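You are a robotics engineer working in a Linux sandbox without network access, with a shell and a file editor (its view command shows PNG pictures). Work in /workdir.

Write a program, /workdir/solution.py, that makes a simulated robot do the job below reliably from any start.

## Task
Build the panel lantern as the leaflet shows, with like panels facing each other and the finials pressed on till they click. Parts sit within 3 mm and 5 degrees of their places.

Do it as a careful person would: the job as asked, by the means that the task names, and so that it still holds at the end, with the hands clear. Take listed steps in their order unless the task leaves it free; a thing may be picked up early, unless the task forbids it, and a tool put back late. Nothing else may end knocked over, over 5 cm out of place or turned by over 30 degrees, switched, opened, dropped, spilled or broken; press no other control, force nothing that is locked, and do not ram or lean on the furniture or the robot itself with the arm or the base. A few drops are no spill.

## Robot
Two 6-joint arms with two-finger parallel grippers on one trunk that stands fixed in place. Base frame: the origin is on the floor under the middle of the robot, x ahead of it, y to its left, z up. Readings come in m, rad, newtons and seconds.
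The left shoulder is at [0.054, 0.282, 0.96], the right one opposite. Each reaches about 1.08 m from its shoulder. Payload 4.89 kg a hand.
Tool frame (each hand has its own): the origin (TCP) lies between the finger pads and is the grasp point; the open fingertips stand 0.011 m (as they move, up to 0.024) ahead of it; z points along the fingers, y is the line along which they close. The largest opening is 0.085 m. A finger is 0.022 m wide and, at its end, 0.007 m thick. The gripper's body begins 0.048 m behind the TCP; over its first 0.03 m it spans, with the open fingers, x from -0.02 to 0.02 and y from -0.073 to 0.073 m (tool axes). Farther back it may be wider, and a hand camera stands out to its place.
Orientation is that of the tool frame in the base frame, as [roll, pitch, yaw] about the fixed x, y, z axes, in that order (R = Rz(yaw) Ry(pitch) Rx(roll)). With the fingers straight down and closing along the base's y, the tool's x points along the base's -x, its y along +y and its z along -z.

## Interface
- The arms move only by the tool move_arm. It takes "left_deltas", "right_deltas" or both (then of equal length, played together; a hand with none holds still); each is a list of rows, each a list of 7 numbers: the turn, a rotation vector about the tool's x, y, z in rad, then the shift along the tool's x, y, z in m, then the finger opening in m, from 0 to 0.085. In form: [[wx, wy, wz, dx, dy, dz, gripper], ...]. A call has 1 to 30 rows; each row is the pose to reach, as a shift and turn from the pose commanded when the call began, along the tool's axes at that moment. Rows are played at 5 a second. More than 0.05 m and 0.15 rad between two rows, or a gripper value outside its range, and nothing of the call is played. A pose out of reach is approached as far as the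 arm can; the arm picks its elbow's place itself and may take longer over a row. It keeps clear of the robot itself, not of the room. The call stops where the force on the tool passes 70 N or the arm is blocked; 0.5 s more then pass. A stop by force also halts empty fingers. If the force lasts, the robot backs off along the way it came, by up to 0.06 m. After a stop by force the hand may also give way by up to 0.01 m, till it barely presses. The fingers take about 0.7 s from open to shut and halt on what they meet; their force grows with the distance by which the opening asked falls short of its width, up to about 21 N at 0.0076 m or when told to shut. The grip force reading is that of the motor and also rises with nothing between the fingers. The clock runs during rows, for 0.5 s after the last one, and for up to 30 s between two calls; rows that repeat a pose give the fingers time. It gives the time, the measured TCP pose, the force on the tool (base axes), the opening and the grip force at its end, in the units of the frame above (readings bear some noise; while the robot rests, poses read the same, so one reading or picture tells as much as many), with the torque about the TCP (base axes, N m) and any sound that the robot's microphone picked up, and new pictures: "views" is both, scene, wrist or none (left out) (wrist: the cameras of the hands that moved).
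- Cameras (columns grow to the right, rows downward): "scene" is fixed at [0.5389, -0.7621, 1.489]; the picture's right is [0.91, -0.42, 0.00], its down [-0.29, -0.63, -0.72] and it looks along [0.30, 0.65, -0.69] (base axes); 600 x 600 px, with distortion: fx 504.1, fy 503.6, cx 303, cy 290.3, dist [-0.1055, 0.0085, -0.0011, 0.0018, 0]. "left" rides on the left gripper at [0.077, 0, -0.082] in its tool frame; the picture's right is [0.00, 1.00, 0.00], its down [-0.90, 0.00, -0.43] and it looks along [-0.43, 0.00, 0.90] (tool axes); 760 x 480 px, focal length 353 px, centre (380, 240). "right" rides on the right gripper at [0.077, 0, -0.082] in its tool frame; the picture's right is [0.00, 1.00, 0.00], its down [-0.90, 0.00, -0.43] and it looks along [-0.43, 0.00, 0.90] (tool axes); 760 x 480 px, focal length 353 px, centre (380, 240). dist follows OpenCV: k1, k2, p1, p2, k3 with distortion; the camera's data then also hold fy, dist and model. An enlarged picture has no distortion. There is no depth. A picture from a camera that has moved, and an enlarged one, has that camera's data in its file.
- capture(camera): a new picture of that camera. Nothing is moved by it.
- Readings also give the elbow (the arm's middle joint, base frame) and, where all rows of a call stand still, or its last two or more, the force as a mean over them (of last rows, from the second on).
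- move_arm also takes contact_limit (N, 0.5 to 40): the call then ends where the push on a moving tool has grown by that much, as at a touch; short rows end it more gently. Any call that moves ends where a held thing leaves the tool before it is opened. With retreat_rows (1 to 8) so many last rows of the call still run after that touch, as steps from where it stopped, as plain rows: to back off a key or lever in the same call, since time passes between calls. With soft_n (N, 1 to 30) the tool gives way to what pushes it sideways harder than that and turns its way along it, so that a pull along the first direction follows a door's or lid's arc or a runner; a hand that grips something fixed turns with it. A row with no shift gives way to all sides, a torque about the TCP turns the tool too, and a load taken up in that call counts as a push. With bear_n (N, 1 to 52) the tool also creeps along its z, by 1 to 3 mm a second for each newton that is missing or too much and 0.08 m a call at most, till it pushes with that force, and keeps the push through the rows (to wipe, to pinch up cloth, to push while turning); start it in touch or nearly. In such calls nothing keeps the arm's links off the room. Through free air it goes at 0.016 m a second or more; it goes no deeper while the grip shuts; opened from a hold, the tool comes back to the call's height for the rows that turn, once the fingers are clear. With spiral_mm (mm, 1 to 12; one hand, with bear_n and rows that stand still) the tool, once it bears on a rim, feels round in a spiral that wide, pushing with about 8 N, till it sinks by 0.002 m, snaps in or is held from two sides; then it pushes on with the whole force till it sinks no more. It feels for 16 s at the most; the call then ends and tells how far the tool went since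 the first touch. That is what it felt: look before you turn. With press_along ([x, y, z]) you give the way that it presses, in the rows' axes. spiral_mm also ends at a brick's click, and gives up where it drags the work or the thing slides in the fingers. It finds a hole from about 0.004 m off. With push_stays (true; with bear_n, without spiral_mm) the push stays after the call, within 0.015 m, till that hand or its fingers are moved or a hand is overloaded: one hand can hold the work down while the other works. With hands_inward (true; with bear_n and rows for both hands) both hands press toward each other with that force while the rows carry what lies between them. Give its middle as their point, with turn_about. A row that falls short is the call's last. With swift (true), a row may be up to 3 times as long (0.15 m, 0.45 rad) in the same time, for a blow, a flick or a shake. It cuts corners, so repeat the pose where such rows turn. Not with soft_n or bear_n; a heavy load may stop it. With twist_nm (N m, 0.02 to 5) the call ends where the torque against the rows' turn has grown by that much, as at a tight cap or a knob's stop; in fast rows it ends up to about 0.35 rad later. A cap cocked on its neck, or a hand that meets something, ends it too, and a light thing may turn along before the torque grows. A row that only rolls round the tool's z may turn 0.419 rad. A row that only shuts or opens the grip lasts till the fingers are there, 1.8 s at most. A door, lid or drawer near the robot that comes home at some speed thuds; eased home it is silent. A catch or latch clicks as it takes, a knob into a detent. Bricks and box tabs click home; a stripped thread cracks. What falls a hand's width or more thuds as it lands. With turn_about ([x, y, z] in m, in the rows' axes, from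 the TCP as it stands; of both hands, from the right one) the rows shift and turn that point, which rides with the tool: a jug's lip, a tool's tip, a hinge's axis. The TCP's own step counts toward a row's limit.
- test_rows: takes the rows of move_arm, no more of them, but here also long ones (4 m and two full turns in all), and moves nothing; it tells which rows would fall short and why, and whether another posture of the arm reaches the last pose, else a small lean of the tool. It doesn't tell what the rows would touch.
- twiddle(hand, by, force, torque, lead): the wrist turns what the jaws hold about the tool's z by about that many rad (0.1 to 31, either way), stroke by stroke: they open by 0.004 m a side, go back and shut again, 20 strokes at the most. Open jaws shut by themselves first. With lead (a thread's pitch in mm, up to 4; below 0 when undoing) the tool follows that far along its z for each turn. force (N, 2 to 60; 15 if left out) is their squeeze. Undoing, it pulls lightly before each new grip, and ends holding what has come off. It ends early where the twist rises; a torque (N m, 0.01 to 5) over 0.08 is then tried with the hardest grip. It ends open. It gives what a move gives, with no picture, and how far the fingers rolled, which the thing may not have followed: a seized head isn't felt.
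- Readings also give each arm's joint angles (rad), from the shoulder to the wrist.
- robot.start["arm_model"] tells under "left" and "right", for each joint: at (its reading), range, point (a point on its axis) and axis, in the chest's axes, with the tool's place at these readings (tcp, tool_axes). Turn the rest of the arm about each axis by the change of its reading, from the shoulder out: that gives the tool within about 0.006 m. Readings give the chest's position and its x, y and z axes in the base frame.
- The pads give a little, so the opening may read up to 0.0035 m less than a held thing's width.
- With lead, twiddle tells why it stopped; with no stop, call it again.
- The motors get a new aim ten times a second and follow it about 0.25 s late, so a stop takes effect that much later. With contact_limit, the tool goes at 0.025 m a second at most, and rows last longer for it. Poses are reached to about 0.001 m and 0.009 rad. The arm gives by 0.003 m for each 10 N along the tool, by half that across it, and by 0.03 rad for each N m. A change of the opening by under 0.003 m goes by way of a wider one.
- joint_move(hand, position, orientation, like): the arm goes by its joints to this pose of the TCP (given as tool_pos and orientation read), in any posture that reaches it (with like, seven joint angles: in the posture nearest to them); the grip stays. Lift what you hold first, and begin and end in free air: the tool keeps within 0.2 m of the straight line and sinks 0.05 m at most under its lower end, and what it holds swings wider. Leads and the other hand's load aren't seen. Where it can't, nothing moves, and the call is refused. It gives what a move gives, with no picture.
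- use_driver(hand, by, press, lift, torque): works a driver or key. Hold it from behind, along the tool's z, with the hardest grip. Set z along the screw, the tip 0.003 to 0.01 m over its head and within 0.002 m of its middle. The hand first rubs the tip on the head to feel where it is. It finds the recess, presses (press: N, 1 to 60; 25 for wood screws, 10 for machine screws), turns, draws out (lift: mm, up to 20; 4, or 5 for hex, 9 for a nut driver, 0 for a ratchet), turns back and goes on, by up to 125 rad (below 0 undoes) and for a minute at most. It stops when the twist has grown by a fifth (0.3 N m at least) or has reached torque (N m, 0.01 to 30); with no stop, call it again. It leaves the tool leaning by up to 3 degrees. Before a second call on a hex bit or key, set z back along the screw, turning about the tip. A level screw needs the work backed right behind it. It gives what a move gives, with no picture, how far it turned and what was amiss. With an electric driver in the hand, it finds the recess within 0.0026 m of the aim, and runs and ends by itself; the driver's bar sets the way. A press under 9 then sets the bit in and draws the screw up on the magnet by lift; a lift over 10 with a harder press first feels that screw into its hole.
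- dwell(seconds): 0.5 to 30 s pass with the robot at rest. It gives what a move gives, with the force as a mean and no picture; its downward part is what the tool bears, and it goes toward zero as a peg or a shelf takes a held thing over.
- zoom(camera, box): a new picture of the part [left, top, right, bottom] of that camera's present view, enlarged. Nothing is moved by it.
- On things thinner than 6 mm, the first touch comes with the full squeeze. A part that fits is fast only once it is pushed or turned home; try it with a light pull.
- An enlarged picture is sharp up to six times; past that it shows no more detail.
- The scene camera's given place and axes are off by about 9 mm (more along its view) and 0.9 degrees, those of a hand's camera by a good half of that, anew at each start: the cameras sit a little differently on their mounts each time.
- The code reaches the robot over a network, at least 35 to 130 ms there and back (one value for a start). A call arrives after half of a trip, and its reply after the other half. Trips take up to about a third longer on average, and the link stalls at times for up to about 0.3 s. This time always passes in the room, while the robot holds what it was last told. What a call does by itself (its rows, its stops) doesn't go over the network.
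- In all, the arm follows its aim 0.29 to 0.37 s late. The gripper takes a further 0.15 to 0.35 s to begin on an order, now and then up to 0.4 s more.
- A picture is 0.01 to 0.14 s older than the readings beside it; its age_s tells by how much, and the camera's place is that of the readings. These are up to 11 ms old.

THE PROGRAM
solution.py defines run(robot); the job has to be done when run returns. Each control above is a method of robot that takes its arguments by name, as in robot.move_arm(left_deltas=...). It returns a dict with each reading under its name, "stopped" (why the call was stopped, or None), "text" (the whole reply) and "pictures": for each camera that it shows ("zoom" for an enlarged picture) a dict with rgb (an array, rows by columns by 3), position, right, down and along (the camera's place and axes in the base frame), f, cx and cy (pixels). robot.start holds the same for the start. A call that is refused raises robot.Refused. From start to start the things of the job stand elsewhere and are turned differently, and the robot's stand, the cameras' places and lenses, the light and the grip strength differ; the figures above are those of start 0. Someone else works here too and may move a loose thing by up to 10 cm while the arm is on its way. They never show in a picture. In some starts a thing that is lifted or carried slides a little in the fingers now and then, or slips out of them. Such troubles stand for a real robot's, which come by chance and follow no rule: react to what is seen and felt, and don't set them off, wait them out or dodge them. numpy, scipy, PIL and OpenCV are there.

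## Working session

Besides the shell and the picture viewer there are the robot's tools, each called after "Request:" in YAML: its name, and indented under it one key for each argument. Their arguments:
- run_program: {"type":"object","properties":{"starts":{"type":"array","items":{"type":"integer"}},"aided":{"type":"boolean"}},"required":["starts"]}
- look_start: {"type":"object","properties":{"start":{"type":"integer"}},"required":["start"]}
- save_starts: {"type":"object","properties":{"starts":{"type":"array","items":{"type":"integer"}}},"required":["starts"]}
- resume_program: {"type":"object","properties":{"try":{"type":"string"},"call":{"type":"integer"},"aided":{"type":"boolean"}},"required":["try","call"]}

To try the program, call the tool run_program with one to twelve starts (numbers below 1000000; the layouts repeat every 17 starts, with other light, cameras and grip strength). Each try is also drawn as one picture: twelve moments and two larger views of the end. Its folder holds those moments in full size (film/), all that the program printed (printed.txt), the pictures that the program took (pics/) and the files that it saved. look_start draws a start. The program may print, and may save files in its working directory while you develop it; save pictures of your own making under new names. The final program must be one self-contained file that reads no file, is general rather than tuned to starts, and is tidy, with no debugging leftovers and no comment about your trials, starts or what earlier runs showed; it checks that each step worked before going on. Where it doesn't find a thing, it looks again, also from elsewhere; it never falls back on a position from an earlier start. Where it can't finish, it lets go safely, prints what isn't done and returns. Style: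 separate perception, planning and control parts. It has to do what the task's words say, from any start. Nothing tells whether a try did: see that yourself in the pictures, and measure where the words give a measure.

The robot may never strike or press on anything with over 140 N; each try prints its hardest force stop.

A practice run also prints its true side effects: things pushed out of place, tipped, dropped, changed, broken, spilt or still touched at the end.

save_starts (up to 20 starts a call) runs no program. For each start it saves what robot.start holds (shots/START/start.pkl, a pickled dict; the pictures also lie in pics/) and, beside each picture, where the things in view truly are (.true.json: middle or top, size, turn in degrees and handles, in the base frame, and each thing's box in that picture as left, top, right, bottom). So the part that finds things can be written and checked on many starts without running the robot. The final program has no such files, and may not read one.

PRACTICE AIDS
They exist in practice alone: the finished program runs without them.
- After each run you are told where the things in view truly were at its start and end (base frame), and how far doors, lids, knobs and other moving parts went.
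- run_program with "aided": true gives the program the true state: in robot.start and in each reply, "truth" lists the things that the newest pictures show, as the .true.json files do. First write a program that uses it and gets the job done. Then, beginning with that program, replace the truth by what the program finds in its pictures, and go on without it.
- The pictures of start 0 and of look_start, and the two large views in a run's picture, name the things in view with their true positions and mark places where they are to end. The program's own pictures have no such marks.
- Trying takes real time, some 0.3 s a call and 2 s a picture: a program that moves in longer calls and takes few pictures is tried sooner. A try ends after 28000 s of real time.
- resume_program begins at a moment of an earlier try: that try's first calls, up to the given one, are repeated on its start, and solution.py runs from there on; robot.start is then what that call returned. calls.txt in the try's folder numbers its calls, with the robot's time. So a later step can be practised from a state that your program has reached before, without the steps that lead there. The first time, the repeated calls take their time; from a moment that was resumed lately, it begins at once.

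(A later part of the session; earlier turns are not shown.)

View /workdir/work/m0.png

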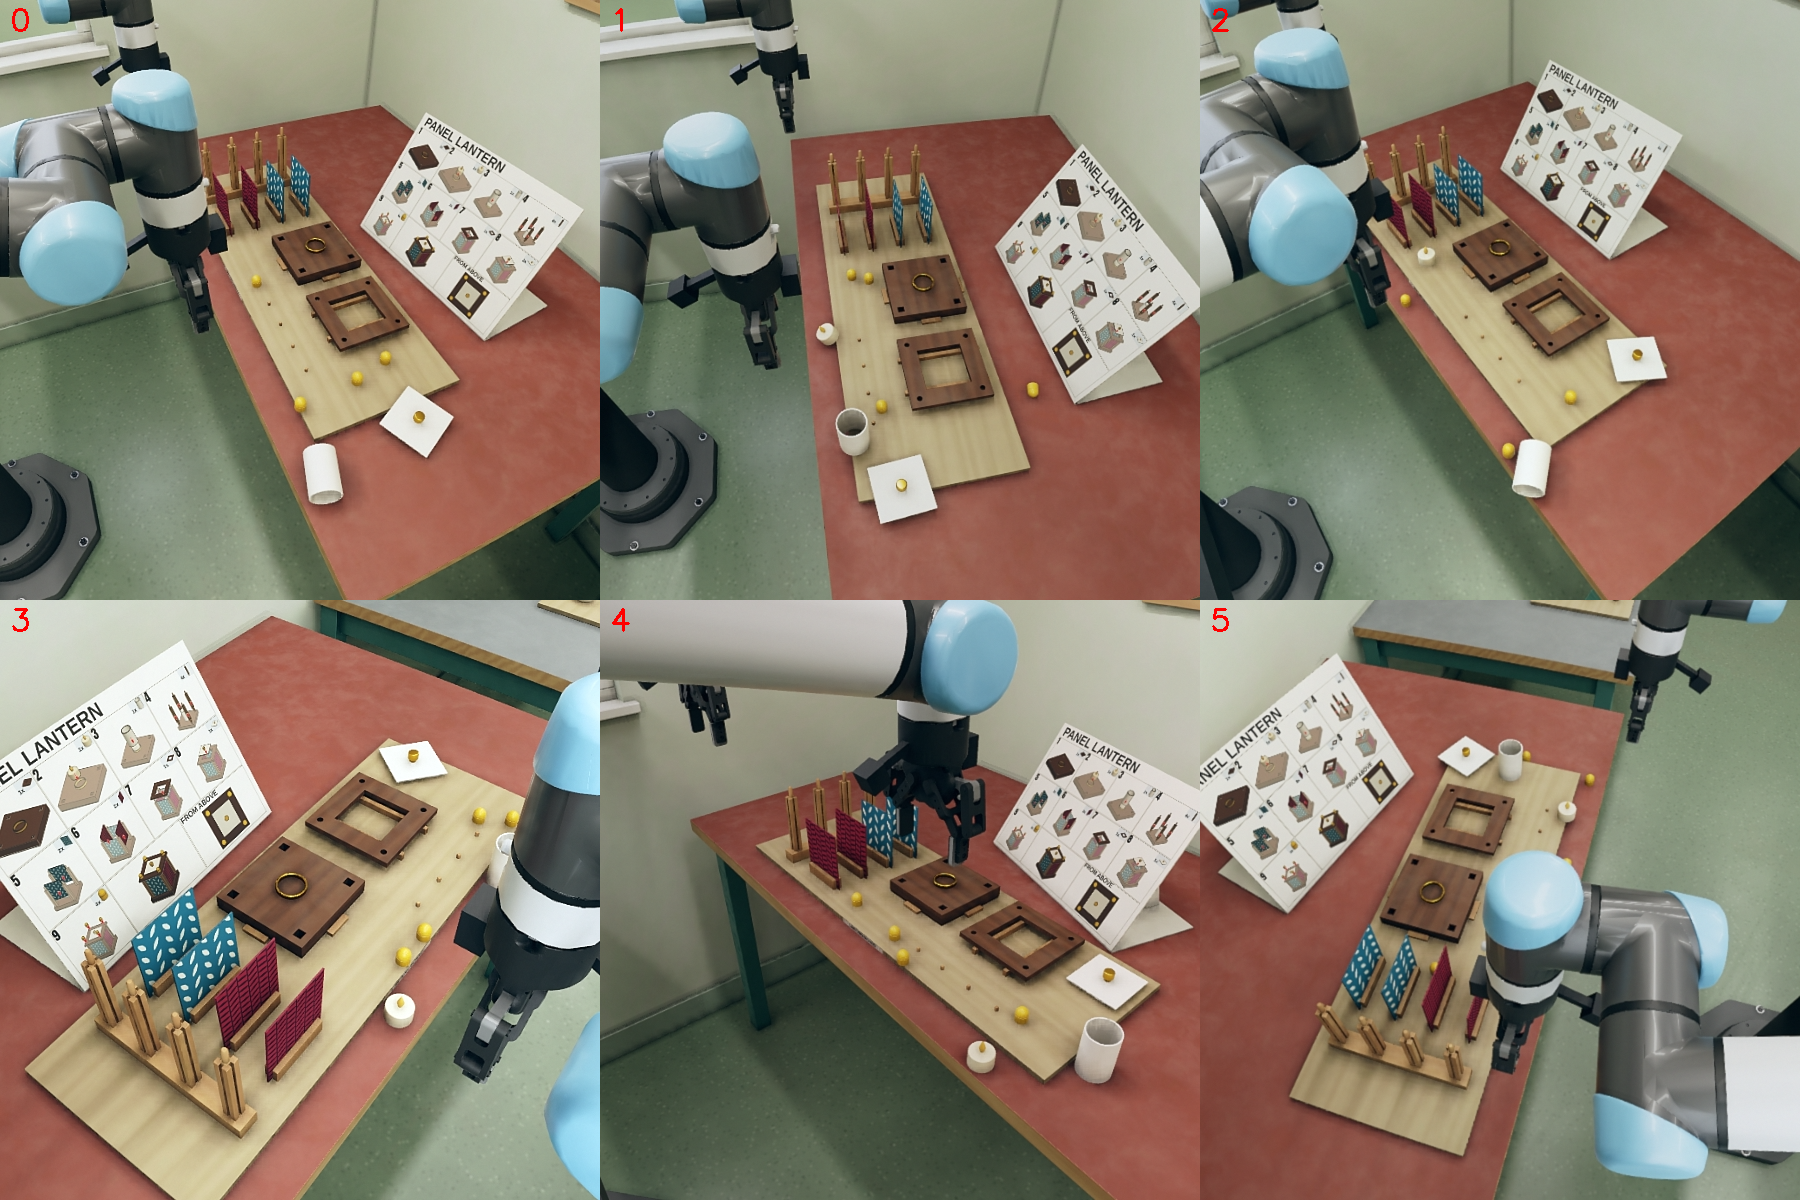

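View /workdir/work/m1.png

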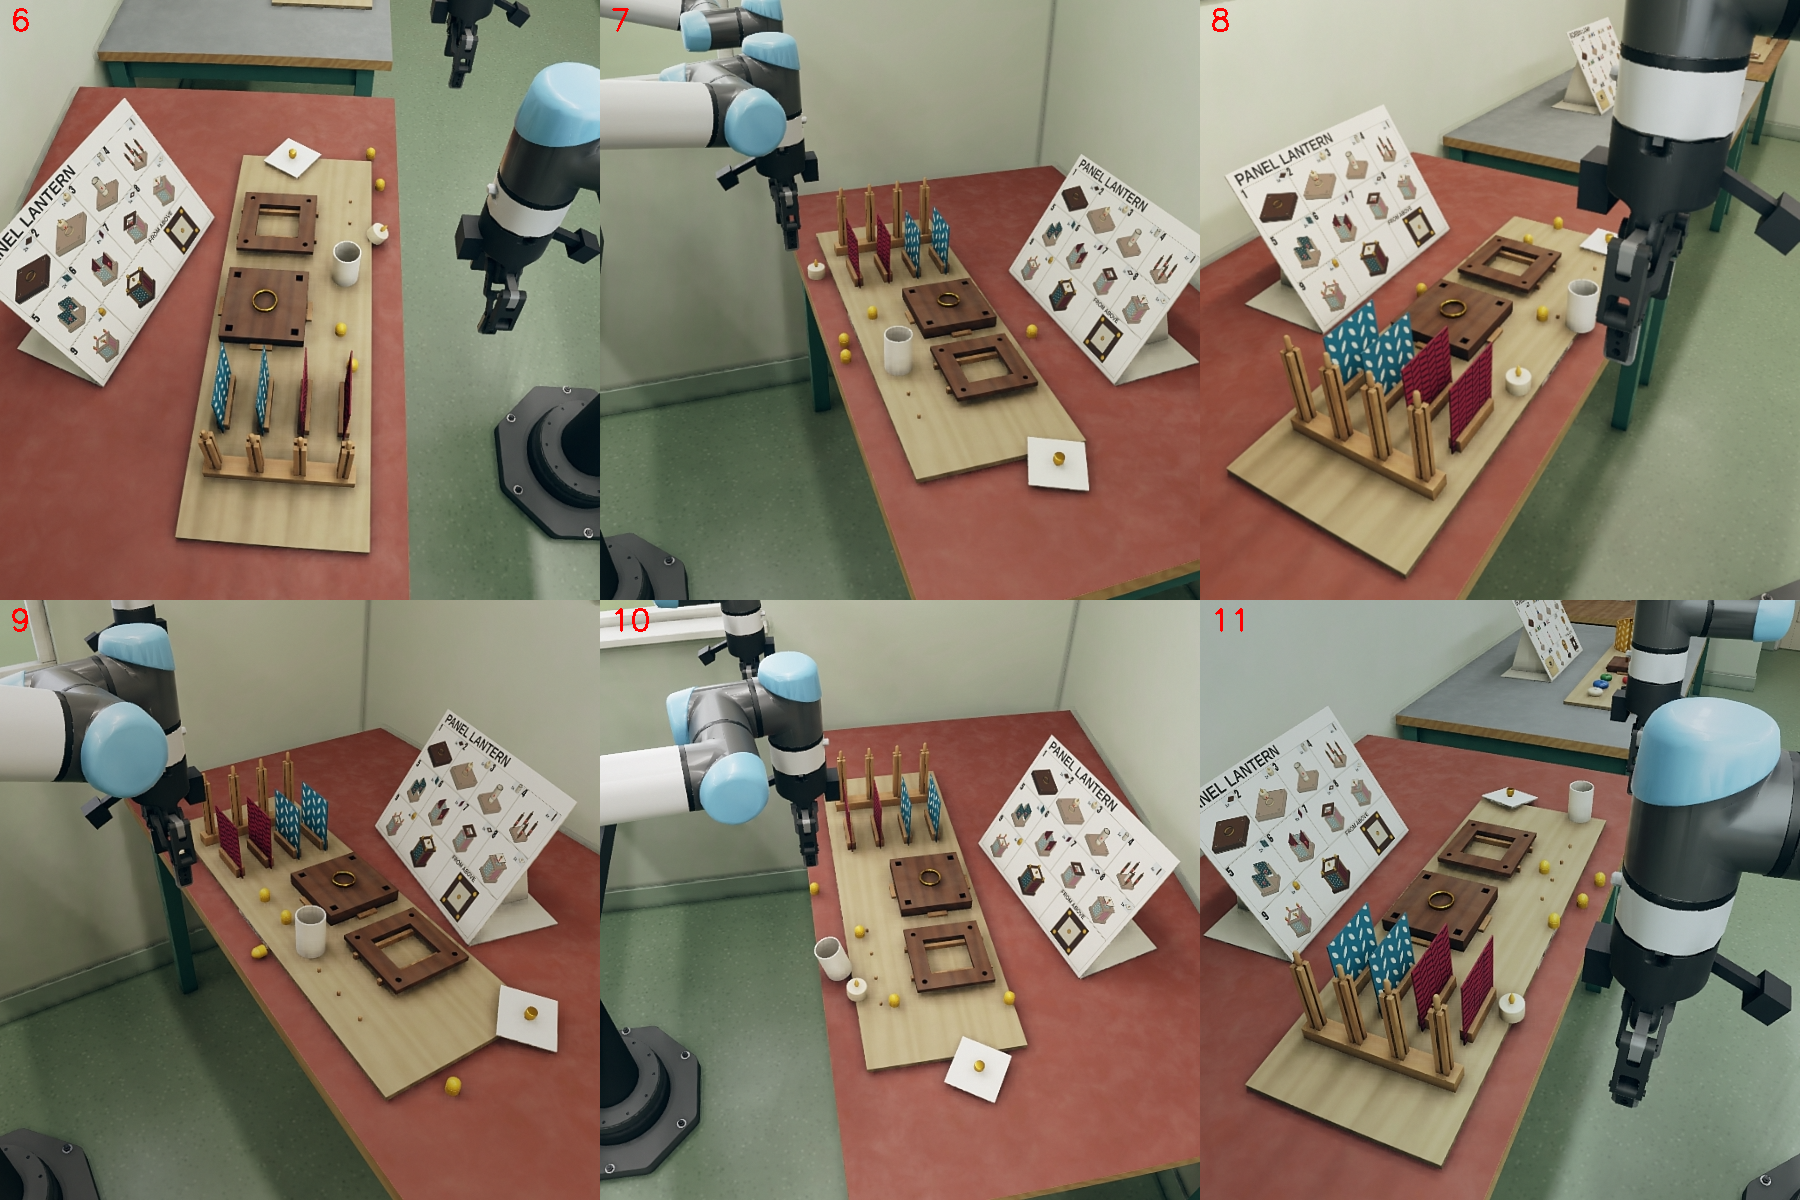

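View /workdir/work/m2.png

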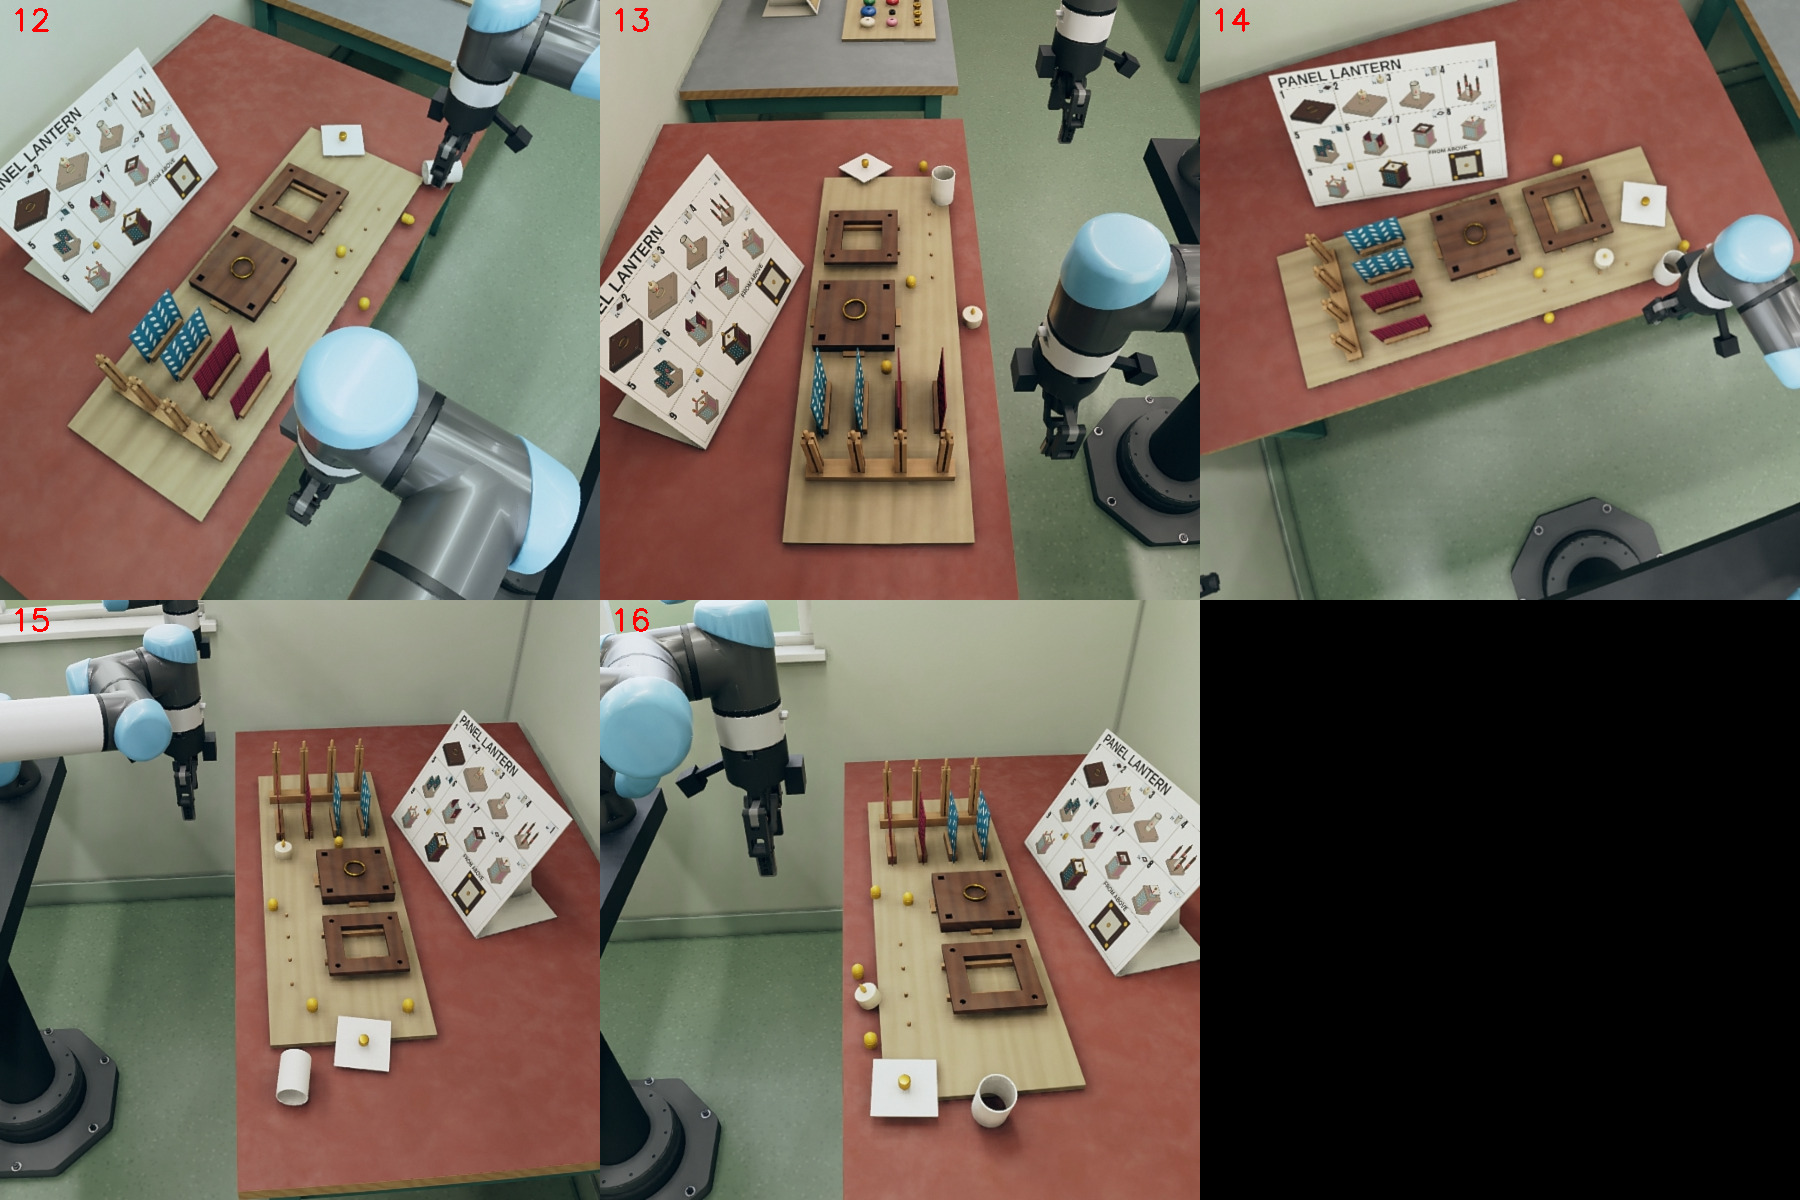

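```bash
cd /workdir; python3 - <<'E'
import json,glob
for s in range(17):
    T={}
    for f in glob.glob(f'shots/{s}/pics/*.true.json'):
        for t in json.load(open(f))['things']:
            T[(t['name'],tuple(t['centre']))]=t
    print('---',s)
    line={}
    for k,t in sorted(T.items()):
        line.setdefault(t['name'],[]).append(f"{t['centre']} y{t['yaw']:.0f} t{t['tilt']}")
    for n,l in line.items():
        if n in('grooved post','fabric panel'): l=[l[0],l[-1]]
        print('  ',n,'; '.join(l))
E
```

```text
--- 0
   battery candle [0.705, 0.177, 0.767] y114 t25
   crown frame [0.914, -0.2, 0.769] y-90 t0
   fabric panel [0.768, 0.19, 0.812] y-90 t1; [0.965, 0.19, 0.811] y-90 t1
   finial [0.728, -0.346, 0.764] y-95 t0; [0.766, -0.036, 0.764] y123 t0; [0.841, -0.338, 0.764] y104 t0; [0.91, -0.319, 0.764] y-122 t0
   grooved post [0.769, 0.3, 0.835] y-90 t0; [0.964, 0.3, 0.835] y-90 t0
   opal chimney [0.707, -0.474, 0.765] y162 t90
   opal diffuser [0.895, -0.451, 0.76] y117 t7
--- 1
   battery candle [0.655, -0.078, 0.767] y-30 t25
   crown frame [0.864, -0.2, 0.769] y-90 t0
   fabric panel [0.718, 0.19, 0.811] y-90 t1; [0.915, 0.19, 0.811] y-90 t1
   finial [0.726, 0.067, 0.764] y-92 t0; [0.738, -0.255, 0.764] y95 t0; [0.761, 0.05, 0.764] y-164 t0; [1.019, -0.271, 0.75] y-17 t89
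   grooved post [0.719, 0.3, 0.835] y-90 t0; [0.914, 0.3, 0.835] y-90 t0
   opal chimney [0.682, -0.307, 0.789] y22 t0
   opal diffuser [0.745, -0.403, 0.765] y4 t0
--- 2
   battery candle [0.733, 0.083, 0.773] y-112 t0
   crown frame [0.864, -0.2, 0.769] y-90 t0
   fabric panel [0.718, 0.19, 0.812] y-90 t1; [0.915, 0.19, 0.811] y-90 t1
   finial [0.628, -0.377, 0.752] y-39 t0; [0.641, 0.01, 0.752] y45 t0; [0.646, 0.233, 0.752] y104 t0; [0.77, -0.362, 0.764] y-45 t0
   grooved post [0.719, 0.3, 0.835] y-90 t0; [0.914, 0.3, 0.835] y-90 t0
   opal chimney [0.638, -0.428, 0.765] y134 t90
   opal diffuser [0.922, -0.368, 0.765] y150 t0
--- 3
   battery candle [0.648, 0.114, 0.761] y158 t0
   crown frame [0.864, -0.15, 0.769] y-90 t0
   fabric panel [0.718, 0.24, 0.812] y-90 t1; [0.915, 0.24, 0.811] y-90 t1
   finial [0.684, -0.006, 0.764] y146 t0; [0.685, 0.046, 0.764] y169 t0; [0.688, -0.288, 0.764] y56 t0; [0.733, -0.262, 0.764] y-112 t0
   grooved post [0.719, 0.35, 0.835] y-90 t0; [0.914, 0.35, 0.835] y-90 t0
   opal chimney [0.646, -0.18, 0.777] y-52 t0
   opal diffuser [0.891, -0.32, 0.765] y-38 t0
--- 4
   battery candle [0.637, -0.429, 0.761] y65 t0
   crown frame [0.864, -0.3, 0.769] y-90 t0
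   fabric panel [0.718, 0.09, 0.812] y-90 t1; [0.915, 0.09, 0.811] y-90 t1
   finial [0.68, -0.207, 0.764] y42 t0; [0.709, -0.148, 0.764] y1 t0; [0.718, -0.023, 0.764] y-2 t0; [0.732, -0.417, 0.764] y-59 t0
   grooved post [0.719, 0.2, 0.835] y-90 t0; [0.914, 0.2, 0.835] y-90 t0
   opal chimney [0.749, -0.536, 0.777] y26 t0
   opal diffuser [0.896, -0.452, 0.765] y91 t0
--- 5
   battery candle [0.678, -0.179, 0.773] y141 t0
   crown frame [0.864, -0.1, 0.769] y-90 t0
   fabric panel [0.718, 0.29, 0.812] y-90 t1; [0.915, 0.29, 0.811] y-90 t1
   finial [0.649, -0.057, 0.752] y-37 t0; [0.651, -0.297, 0.752] y78 t0; [0.804, -0.325, 0.752] y152 t0; [0.815, 0.236, 0.764] y19 t0
   grooved post [0.719, 0.4, 0.835] y-90 t0; [0.914, 0.4, 0.835] y-90 t0
   opal chimney [0.825, -0.264, 0.789] y109 t0
   opal diffuser [0.932, -0.28, 0.765] y-115 t0
--- 6
   battery candle [0.658, -0.192, 0.768] y-166 t30
   crown frame [0.864, -0.2, 0.769] y-90 t0
   fabric panel [0.718, 0.19, 0.811] y-90 t1; [0.915, 0.19, 0.811] y-90 t1
   finial [0.656, -0.339, 0.752] y-51 t0; [0.676, -0.437, 0.752] y-32 t0; [0.708, 0.108, 0.764] y-55 t0; [0.73, 0.038, 0.764] y-4 t0
   grooved post [0.719, 0.3, 0.835] y-90 t0; [0.914, 0.3, 0.835] y-90 t0
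   opal chimney [0.726, -0.088, 0.789] y40 t0
   opal diffuser [0.851, -0.4, 0.765] y-122 t0
--- 7
   battery candle [0.642, 0.234, 0.761] y-120 t0
   crown frame [0.864, -0.2, 0.769] y-90 t0
   fabric panel [0.718, 0.19, 0.812] y-90 t1; [0.915, 0.19, 0.811] y-90 t1
   finial [0.638, -0.082, 0.752] y-67 t0; [0.646, -0.031, 0.752] y-24 t0; [0.718, 0.027, 0.764] y107 t0; [1.007, -0.107, 0.752] y124 t0
   grooved post [0.719, 0.3, 0.835] y-90 t0; [0.914, 0.3, 0.835] y-90 t0
   opal chimney [0.724, -0.141, 0.789] y12 t0
   opal diffuser [0.894, -0.446, 0.761] y-113 t8
--- 8
   battery candle [0.701, 0.187, 0.773] y-128 t0
   crown frame [0.864, -0.1, 0.769] y-90 t0
   fabric panel [0.718, 0.29, 0.811] y-90 t1; [0.915, 0.29, 0.811] y-90 t1
   finial [0.742, 0.015, 0.764] y149 t0; [0.854, -0.306, 0.764] y28 t0; [0.877, -0.203, 0.764] y123 t0; [0.976, 0.043, 0.752] y-51 t0
   grooved post [0.719, 0.4, 0.835] y-90 t0; [0.914, 0.4, 0.835] y-90 t0
   opal chimney [0.679, -0.003, 0.789] y25 t0
   opal diffuser [0.727, -0.282, 0.765] y-94 t0
--- 9
   battery candle [0.64, 0.196, 0.761] y-70 t0
   crown frame [0.864, -0.3, 0.769] y-90 t0
   fabric panel [0.718, 0.09, 0.812] y-90 t1; [0.915, 0.09, 0.811] y-90 t1
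   finial [0.653, -0.167, 0.75] y93 t89; [0.728, -0.044, 0.764] y47 t0; [0.732, -0.122, 0.764] y51 t0; [0.765, -0.542, 0.752] y-90 t0
   grooved post [0.719, 0.2, 0.835] y-90 t0; [0.914, 0.2, 0.835] y-90 t0
   opal chimney [0.735, -0.205, 0.789] y87 t0
   opal diffuser [0.937, -0.514, 0.765] y-46 t12
--- 10
   battery candle [0.679, -0.248, 0.773] y-93 t0
   crown frame [0.864, -0.2, 0.769] y-90 t0
   fabric panel [0.718, 0.19, 0.811] y-90 t1; [0.915, 0.19, 0.811] y-90 t1
   finial [0.624, 0.039, 0.752] y-138 t0; [0.703, -0.107, 0.764] y33 t0; [0.744, -0.282, 0.764] y-43 t0; [0.956, -0.313, 0.764] y-151 t0
   grooved post [0.719, 0.3, 0.835] y-90 t0; [0.914, 0.3, 0.835] y-90 t0
   opal chimney [0.643, -0.184, 0.783] y84 t15
   opal diffuser [0.864, -0.444, 0.761] y-124 t8
--- 11
   battery candle [0.728, 0.165, 0.773] y179 t0
   crown frame [0.914, -0.2, 0.769] y-90 t0
   fabric panel [0.768, 0.19, 0.811] y-90 t1; [0.965, 0.19, 0.811] y-90 t1
   finial [0.687, -0.198, 0.752] y103 t0; [0.701, -0.124, 0.752] y104 t0; [0.729, -0.041, 0.764] y-91 t0; [0.792, -0.182, 0.764] y-22 t0
   grooved post [0.769, 0.3, 0.835] y-90 t0; [0.964, 0.3, 0.835] y-90 t0
   opal chimney [0.783, -0.402, 0.789] y144 t0
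   opal diffuser [0.953, -0.425, 0.763] y-20 t11
--- 12
   battery candle [0.638, 0.03, 0.761] y67 t0
   crown frame [0.864, -0.2, 0.769] y-90 t0
   fabric panel [0.718, 0.19, 0.812] y-90 t1; [0.915, 0.19, 0.811] y-90 t1
   finial [0.641, -0.07, 0.752] y167 t0; [0.655, -0.292, 0.75] y-92 t87; [0.733, -0.142, 0.764] y25 t0; [0.813, 0.13, 0.764] y-7 t0
   grooved post [0.719, 0.3, 0.835] y-90 t0; [0.914, 0.3, 0.835] y-90 t0
   opal chimney [0.646, -0.436, 0.766] y-52 t90
   opal diffuser [0.878, -0.406, 0.765] y-146 t0
--- 13
   battery candle [0.646, -0.052, 0.761] y-105 t0
   crown frame [0.864, -0.25, 0.769] y-90 t0
   fabric panel [0.718, 0.14, 0.811] y-90 t1; [0.915, 0.14, 0.811] y-90 t1
   finial [0.7, -0.452, 0.764] y138 t0; [0.727, -0.498, 0.752] y-131 t0; [0.763, -0.132, 0.764] y-114 t0; [0.809, 0.062, 0.764] y165 t0
   grooved post [0.719, 0.25, 0.835] y-90 t0; [0.914, 0.25, 0.835] y-90 t0
   opal chimney [0.688, -0.384, 0.789] y94 t0
   opal diffuser [0.867, -0.492, 0.761] y-45 t8
--- 14
   battery candle [0.742, -0.186, 0.773] y158 t0
   crown frame [0.864, -0.15, 0.769] y-90 t0
   fabric panel [0.718, 0.24, 0.811] y-90 t1; [0.915, 0.24, 0.811] y-90 t1
   finial [0.663, -0.041, 0.752] y-81 t0; [0.717, -0.355, 0.764] y151 t0; [0.756, -0.05, 0.764] y-147 t0; [0.988, -0.174, 0.752] y-107 t0
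   grooved post [0.719, 0.35, 0.835] y-90 t0; [0.914, 0.35, 0.835] y-90 t0
   opal chimney [0.675, -0.299, 0.789] y82 t0
   opal diffuser [0.831, -0.312, 0.765] y-25 t0
--- 15
   battery candle [0.723, 0.143, 0.773] y55 t0
   crown frame [0.864, -0.15, 0.769] y-90 t0
   fabric panel [0.718, 0.24, 0.811] y-90 t1; [0.915, 0.24, 0.811] y-90 t1
   finial [0.693, -0.026, 0.764] y-75 t0; [0.752, -0.287, 0.764] y9 t0; [0.849, 0.164, 0.764] y-4 t0; [0.922, -0.301, 0.764] y-15 t0
   grooved post [0.719, 0.35, 0.835] y-90 t0; [0.914, 0.35, 0.835] y-90 t0
   opal chimney [0.71, -0.435, 0.766] y-9 t90
   opal diffuser [0.832, -0.373, 0.763] y-10 t12
--- 16
   battery candle [0.653, -0.121, 0.767] y-167 t23
   crown frame [0.864, -0.1, 0.769] y-90 t0
   fabric panel [0.718, 0.29, 0.811] y-90 t1; [0.915, 0.29, 0.811] y-90 t1
   finial [0.641, -0.057, 0.752] y-17 t0; [0.658, -0.203, 0.752] y102 t0; [0.68, 0.142, 0.764] y-85 t0; [0.742, 0.116, 0.764] y-127 t0
   grooved post [0.719, 0.4, 0.835] y-90 t0; [0.914, 0.4, 0.835] y-90 t0
   opal chimney [0.819, -0.342, 0.782] y-180 t15
   opal diffuser [0.703, -0.295, 0.765] y-95 t0
```

```bash
cd /workdir; cat > work/base.py <<'E'
import numpy as np, cv2, pickle, time
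from scipy.spatial.transform import Rotation as Rot, Slerp
def pose_of(r,h):
    return np.array(r[h+'_tool_pos']), Rot.from_euler('xyz',r[h+'_orientation']).as_matrix()
DOWN=np.diag([-1.,1.,-1.])
def Rz(a): return Rot.from_euler('z',a,degrees=True).as_matrix()
def Ry(a): return Rot.from_euler('y',a,degrees=True).as_matrix()
def Rx(a): return Rot.from_euler('x',a,degrees=True).as_matrix()
class Arm:
    def __init__(s,robot,h):
        s.robot=robot; s.h=h; s.p,s.R=pose_of(robot.start,h); s.g=0.085; s.last=robot.start
    def go(s,p,R=None,g=None,step=0.04,rstep=0.13,hold=0,views='none',**kw):
        p=np.array(p,float); R=s.R if R is None else R; g=s.g if g is None else g
        d=s.R.T@(p-s.p); w=Rot.from_matrix(s.R.T@R).as_rotvec()
        n=int(max(1,np.ceil(np.linalg.norm(d)/step),np.ceil(np.linalg.norm(w)/rstep)))
        if n+hold>30:
            s.go((p+s.p)/2,s.R@Rot.from_rotvec(w/2).as_matrix(),g,step,rstep,**kw); return s.go(p,R,g,step,rstep,hold,views,**kw)
        rows=[list(w*k/n)+list(d*k/n)+[g] for k in range(1,n+1)]
        rows+=[rows[-1]]*hold
        rows=[[float(x) for x in r] for r in rows]
        r=s.robot.move_arm(**{s.h+'_deltas':rows},views=views,**kw)
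        s.last=r; s.g=g
        s.p,s.R=p,R
        mp,mR=pose_of(r,s.h)
        if r['stopped']: s.p,s.R=mp,mR
        print(s.h,'go',np.round(p,4),'err',np.round((mp-p)*1000,1),np.round(np.degrees(Rot.from_matrix(mR@R.T).as_rotvec()),2),'F',r[s.h+'_wrist_force'],'w',r[s.h+'_gripper_width'],r['stopped'])
        return r
E
cat work/base.py > solution.py; cat >> solution.py <<'E'
def run(robot):
    import os
    print(os.getcwd())
    r=robot.zoom(camera='scene',box=[60,35,320,215]); print(r['text'])
    L=Arm(robot,'left'); R=Arm(robot,'right')
    print(R.go([0.80,0.0,1.0],Ry(-25)@DOWN,hold=2,views='wrist')['text'])
    for b in ([190,120,570,360],[190,240,380,360]):
        r=robot.zoom(camera='right',box=b); print(r['text'],{k:v for k,v in r['pictures']['zoom'].items() if k!='rgb'},r['pictures']['zoom']['rgb'].shape)
    R.go([0.85,0.0,1.0],Ry(-20)@Rz(180)@DOWN@np.eye(3) if False else DOWN,hold=2,views='wrist')
    R.go([0.90,0.05,0.92],DOWN,hold=2,views='wrist')
    R.go([0.90,-0.15,0.90],DOWN,hold=2,views='wrist')
    R.go([0.80,-0.2,0.90],DOWN,hold=2,views='wrist')
    R.go([0.70,-0.2,1.0],DOWN,hold=2,views='wrist')
    L.go([0.6,0.45,1.05],DOWN,hold=2,views='wrist')
    L.go([0.72,0.35,0.98],DOWN,hold=2,views='wrist')
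    L.go([0.85,0.35,0.96],DOWN,hold=2,views='wrist')
    L.go([0.92,0.30,0.98],DOWN,hold=2,views='wrist')
E
```

```text
(no output)
```

Request:
run_program:
  starts: [14]

```text
start 14: the program ran to its end; ended at 21 s after 13 calls; force stops 0; side effects: none; picture: runs/002_start14/film.png
truly, at the start (base frame, m): battery candle middle [0.742, -0.186, 0.773], turned 158.0 degrees; opal chimney middle [0.675, -0.299, 0.789], turned 82.0 degrees; grooved post middle [0.719, 0.35, 0.835], turned -90.0 degrees; grooved post middle [0.784, 0.35, 0.835], turned -90.0 degrees; grooved post middle [0.849, 0.35, 0.835], turned -90.0 degrees; grooved post middle [0.914, 0.35, 0.835], turned -90.0 degrees; fabric panel middle [0.85, 0.24, 0.811], turned -90.0 degrees; fabric panel middle [0.718, 0.24, 0.811], turned -90.0 degrees; fabric panel middle [0.915, 0.24, 0.811], turned -90.0 degrees; fabric panel middle [0.785, 0.24, 0.811], turned -90.0 degrees; crown frame middle [0.864, -0.15, 0.769], turned -90.0 degrees; opal diffuser middle [0.831, -0.312, 0.765], turned -25.0 degrees; finial middle [0.717, -0.355, 0.764], turned 151.0 degrees; finial middle [0.756, -0.05, 0.764], turned -147.0 degrees; finial middle [0.663, -0.041, 0.752], turned -81.0 degrees; finial middle [0.988, -0.174, 0.752], turned -107.0 degrees
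truly, at the end (base frame, m): battery candle middle [0.742, -0.186, 0.773], turned 158.0 degrees; opal chimney middle [0.675, -0.299, 0.789], turned 82.0 degrees; grooved post middle [0.719, 0.35, 0.835], turned -90.0 degrees; grooved post middle [0.784, 0.35, 0.835], turned -90.0 degrees; grooved post middle [0.849, 0.35, 0.835], turned -90.0 degrees; grooved post middle [0.914, 0.35, 0.835], turned -90.0 degrees; fabric panel middle [0.85, 0.24, 0.811], turned -90.0 degrees; fabric panel middle [0.718, 0.24, 0.811], turned -90.0 degrees; fabric panel middle [0.915, 0.24, 0.811], turned -90.0 degrees; fabric panel middle [0.785, 0.24, 0.811], turned -90.0 degrees; crown frame middle [0.864, -0.15, 0.769], turned -90.0 degrees; opal diffuser middle [0.831, -0.312, 0.765], turned -25.0 degrees; finial middle [0.717, -0.355, 0.764], turned 151.0 degrees; finial middle [0.756, -0.05, 0.764], turned -147.0 degrees; finial middle [0.663, -0.041, 0.752], turned -81.0 degrees; finial middle [0.988, -0.174, 0.752], turned -107.0 degrees
d cy of its own
right go [0.8 0.  1. ] err [0.8 0.3 1. ] [-0.08  0.13 -0.06] F [-0.3, 0.8, -0.1] w 0.0853 None
t: 2.9
left_tool_pos: [0.3917, 0.6235, 1.0483]
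left_orientation: [3.142, 0.0, 3.142]
left_wrist_force: [0.6, -0.4, 0.5]
left_mean force: [0.25, -0.23, -0.23]
left_ft_torque: [0.05, 0.01, -0.01]
left_gripper_width: 0.0849
left_grasp_force: 0.0
left_joint angles: [-0.902, -0.283, 0.0, 2.054, 1.77, 1.571, -0.902]
left_elbow: [-0.0081, 0.3239, 1.367]
right_tool_pos: [0.8008, 0.0003, 1.001]
right_orientation: [-3.14, 0.434, -3.142]
right_wrist_force: [-0.3, 0.8, -0.1]
right_mean force: [1.04, 0.7, 0.3]
right_ft_torque: [0.01, 0.02, -0.04]
right_gripper_width: 0.0853
right_grasp_force: 0.1
right_joint angles: [0.405, 0.723, 0.0, 1.098, 2.224, 1.738, 0.372]
right_elbow: [0.3145, -0.3042, 1.2808]
right joints allow a turn about the tool's z of: [2.618, -3.316]
chest position: [-0.0, 0.0001, 0.9601]
chest axes: [[1.0, 0.0, 0.0], [0.0, 1.0, 0.0], [0.0, 0.0, 1.0]]
2.00 times; it has an f, cx and cy of its own {'position': array([6.9600e-01, 2.0000e-04, 1.0417e+00]), 'right': array([ 4.0e-04,  1.0e+00, -2.1e-03]), 'down': array([0.638 , 0.0014, 0.7701]), 'along': array([ 0.7701, -0.0017, -0.638 ]), 'f': 705.9, 'cx': 380.0, 'cy': 240.0, 'age_s': 0.05} (480, 760, 3)
4.00 times; it has an f, cx and cy of its own {'position': array([6.9600e-01, 3.0000e-04, 1.0416e+00]), 'right': array([ 5.e-04,  1.e+00, -2.e-03]), 'down': array([0.6379, 0.0012, 0.7702]), 'along': array([ 0.7702, -0.0017, -0.6379]), 'f': 1411.9, 'cx': 760.0, 'cy': 0.0, 'age_s': 0.037} (480, 760, 3)
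right go [0.85 0.   1.  ] err [-5.1 -1.4  0.3] [ 0.09 -2.92 -0.2 ] F [-0.4, 0.4, 0.7] w 0.0853 None
right go [0.9  0.05 0.92] err [-54.1 -49.5  75.5] [ 0.09 -2.92 -0.2 ] F [-0.2, -0.3, 0.4] w 0.0853 None
right go [ 0.9  -0.15  0.9 ] err [-51.3 -50.1  74.9] [ 0.09 -3.04 -0.2 ] F [-0.1, 1.4, -0.5] w 0.0853 None
right go [ 0.8 -0.2  0.9] err [-52.4 -47.6  69.7] [ 0.09 -3.04 -0.2 ] F [0.4, -0.4, 0.1] w 0.0853 None
right go [ 0.7 -0.2  1. ] err [-56.6 -49.   62. ] [ 0.09 -3.04 -0.2 ] F [-0.4, 0.9, 0.3] w 0.0853 None
left go [0.6  0.45 1.05] err [ 0.5 -1.  -0.1] [-0.02 -0.    0.02] F [0.0, 0.2, 0.7] w 0.0849 None
left go [0.72 0.35 0.98] err [-0.5  0.9  1.3] [-0.02 -0.    0.02] F [-0.3, -0.2, -0.3] w 0.0849 None
left go [0.85 0.35 0.96] err [-0.4 -0.8  1.8] [-0.02 -0.    0.02] F [-0.6, -0.1, 0.7] w 0.0849 None
left go [0.92 0.3  0.98] err [-2.6 -0.9 -0.7] [-0.02 -0.    0.02] F [0.2, -0.1, -0.2] w 0.0849 None
```

```bash
cd /workdir/runs/002_start14; ls -R . ; cat calls.txt; head -c 600 printed.txt
```

```text
.:
calls.txt
film
film.png
pics
printed.txt
solution.py

./film:
00_0s.png
01_0s.png
02_6s.png
03_6s.png
04_6s.png
05_12s.png
06_12s.png
07_19s.png
08_19s.png
09_19s.png
10_21s.png
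11_21s.png

./pics:
000_left.json
000_left.png
000_right.json
000_right.png
000_scene.json
000_scene.png
001_zoom.json
001_zoom.png
002_right.json
002_right.png
003_zoom.json
003_zoom.png
004_zoom.json
004_zoom.png
005_right.json
005_right.png
006_right.json
006_right.png
008_right.json
008_right.png
009_right.json
009_right.png
010_right.json
010_right.png
012_left.json
012_left.png
013_left.json
013_left.png
014_left.json
014_left.png
016_left.json
016_left.png
1 0.1 s zoom
2 2.9 s move_arm
3 3.0 s zoom
4 3.1 s zoom
5 4.9 s move_arm
6 5.9 s move_arm
7 8.3 s move_arm
8 10.1 s move_arm
9 12.1 s move_arm
10 14.7 s move_arm
11 16.9 s move_arm
12 18.9 s move_arm
13 20.7 s move_arm
/workdir/runs/002_start14
2.22 times; it has an f, cx and cy of its own
right go [0.8 0.  1. ] err [0.8 0.3 1. ] [-0.08  0.13 -0.06] F [-0.3, 0.8, -0.1] w 0.0853 None
t: 2.9
left_tool_pos: [0.3917, 0.6235, 1.0483]
left_orientation: [3.142, 0.0, 3.142]
left_wrist_force: [0.6, -0.4, 0.5]
left_mean force: [0.25, -0.23, -0.23]
left_ft_torque: [0.05, 0.01, -0.01]
left_gripper_width: 0.0849
left_grasp_force: 0.0
left_joint angles: [-0.902, -0.283, 0.0, 2.054, 1.77, 1.571, -0.902]
left_elbow: [-0.0081, 0.3239, 1.367]
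right_tool_pos: [0.8008, 0.0003, 1.001]
right_orientation: [-3.14, 0.434, -3.142]
ri
```

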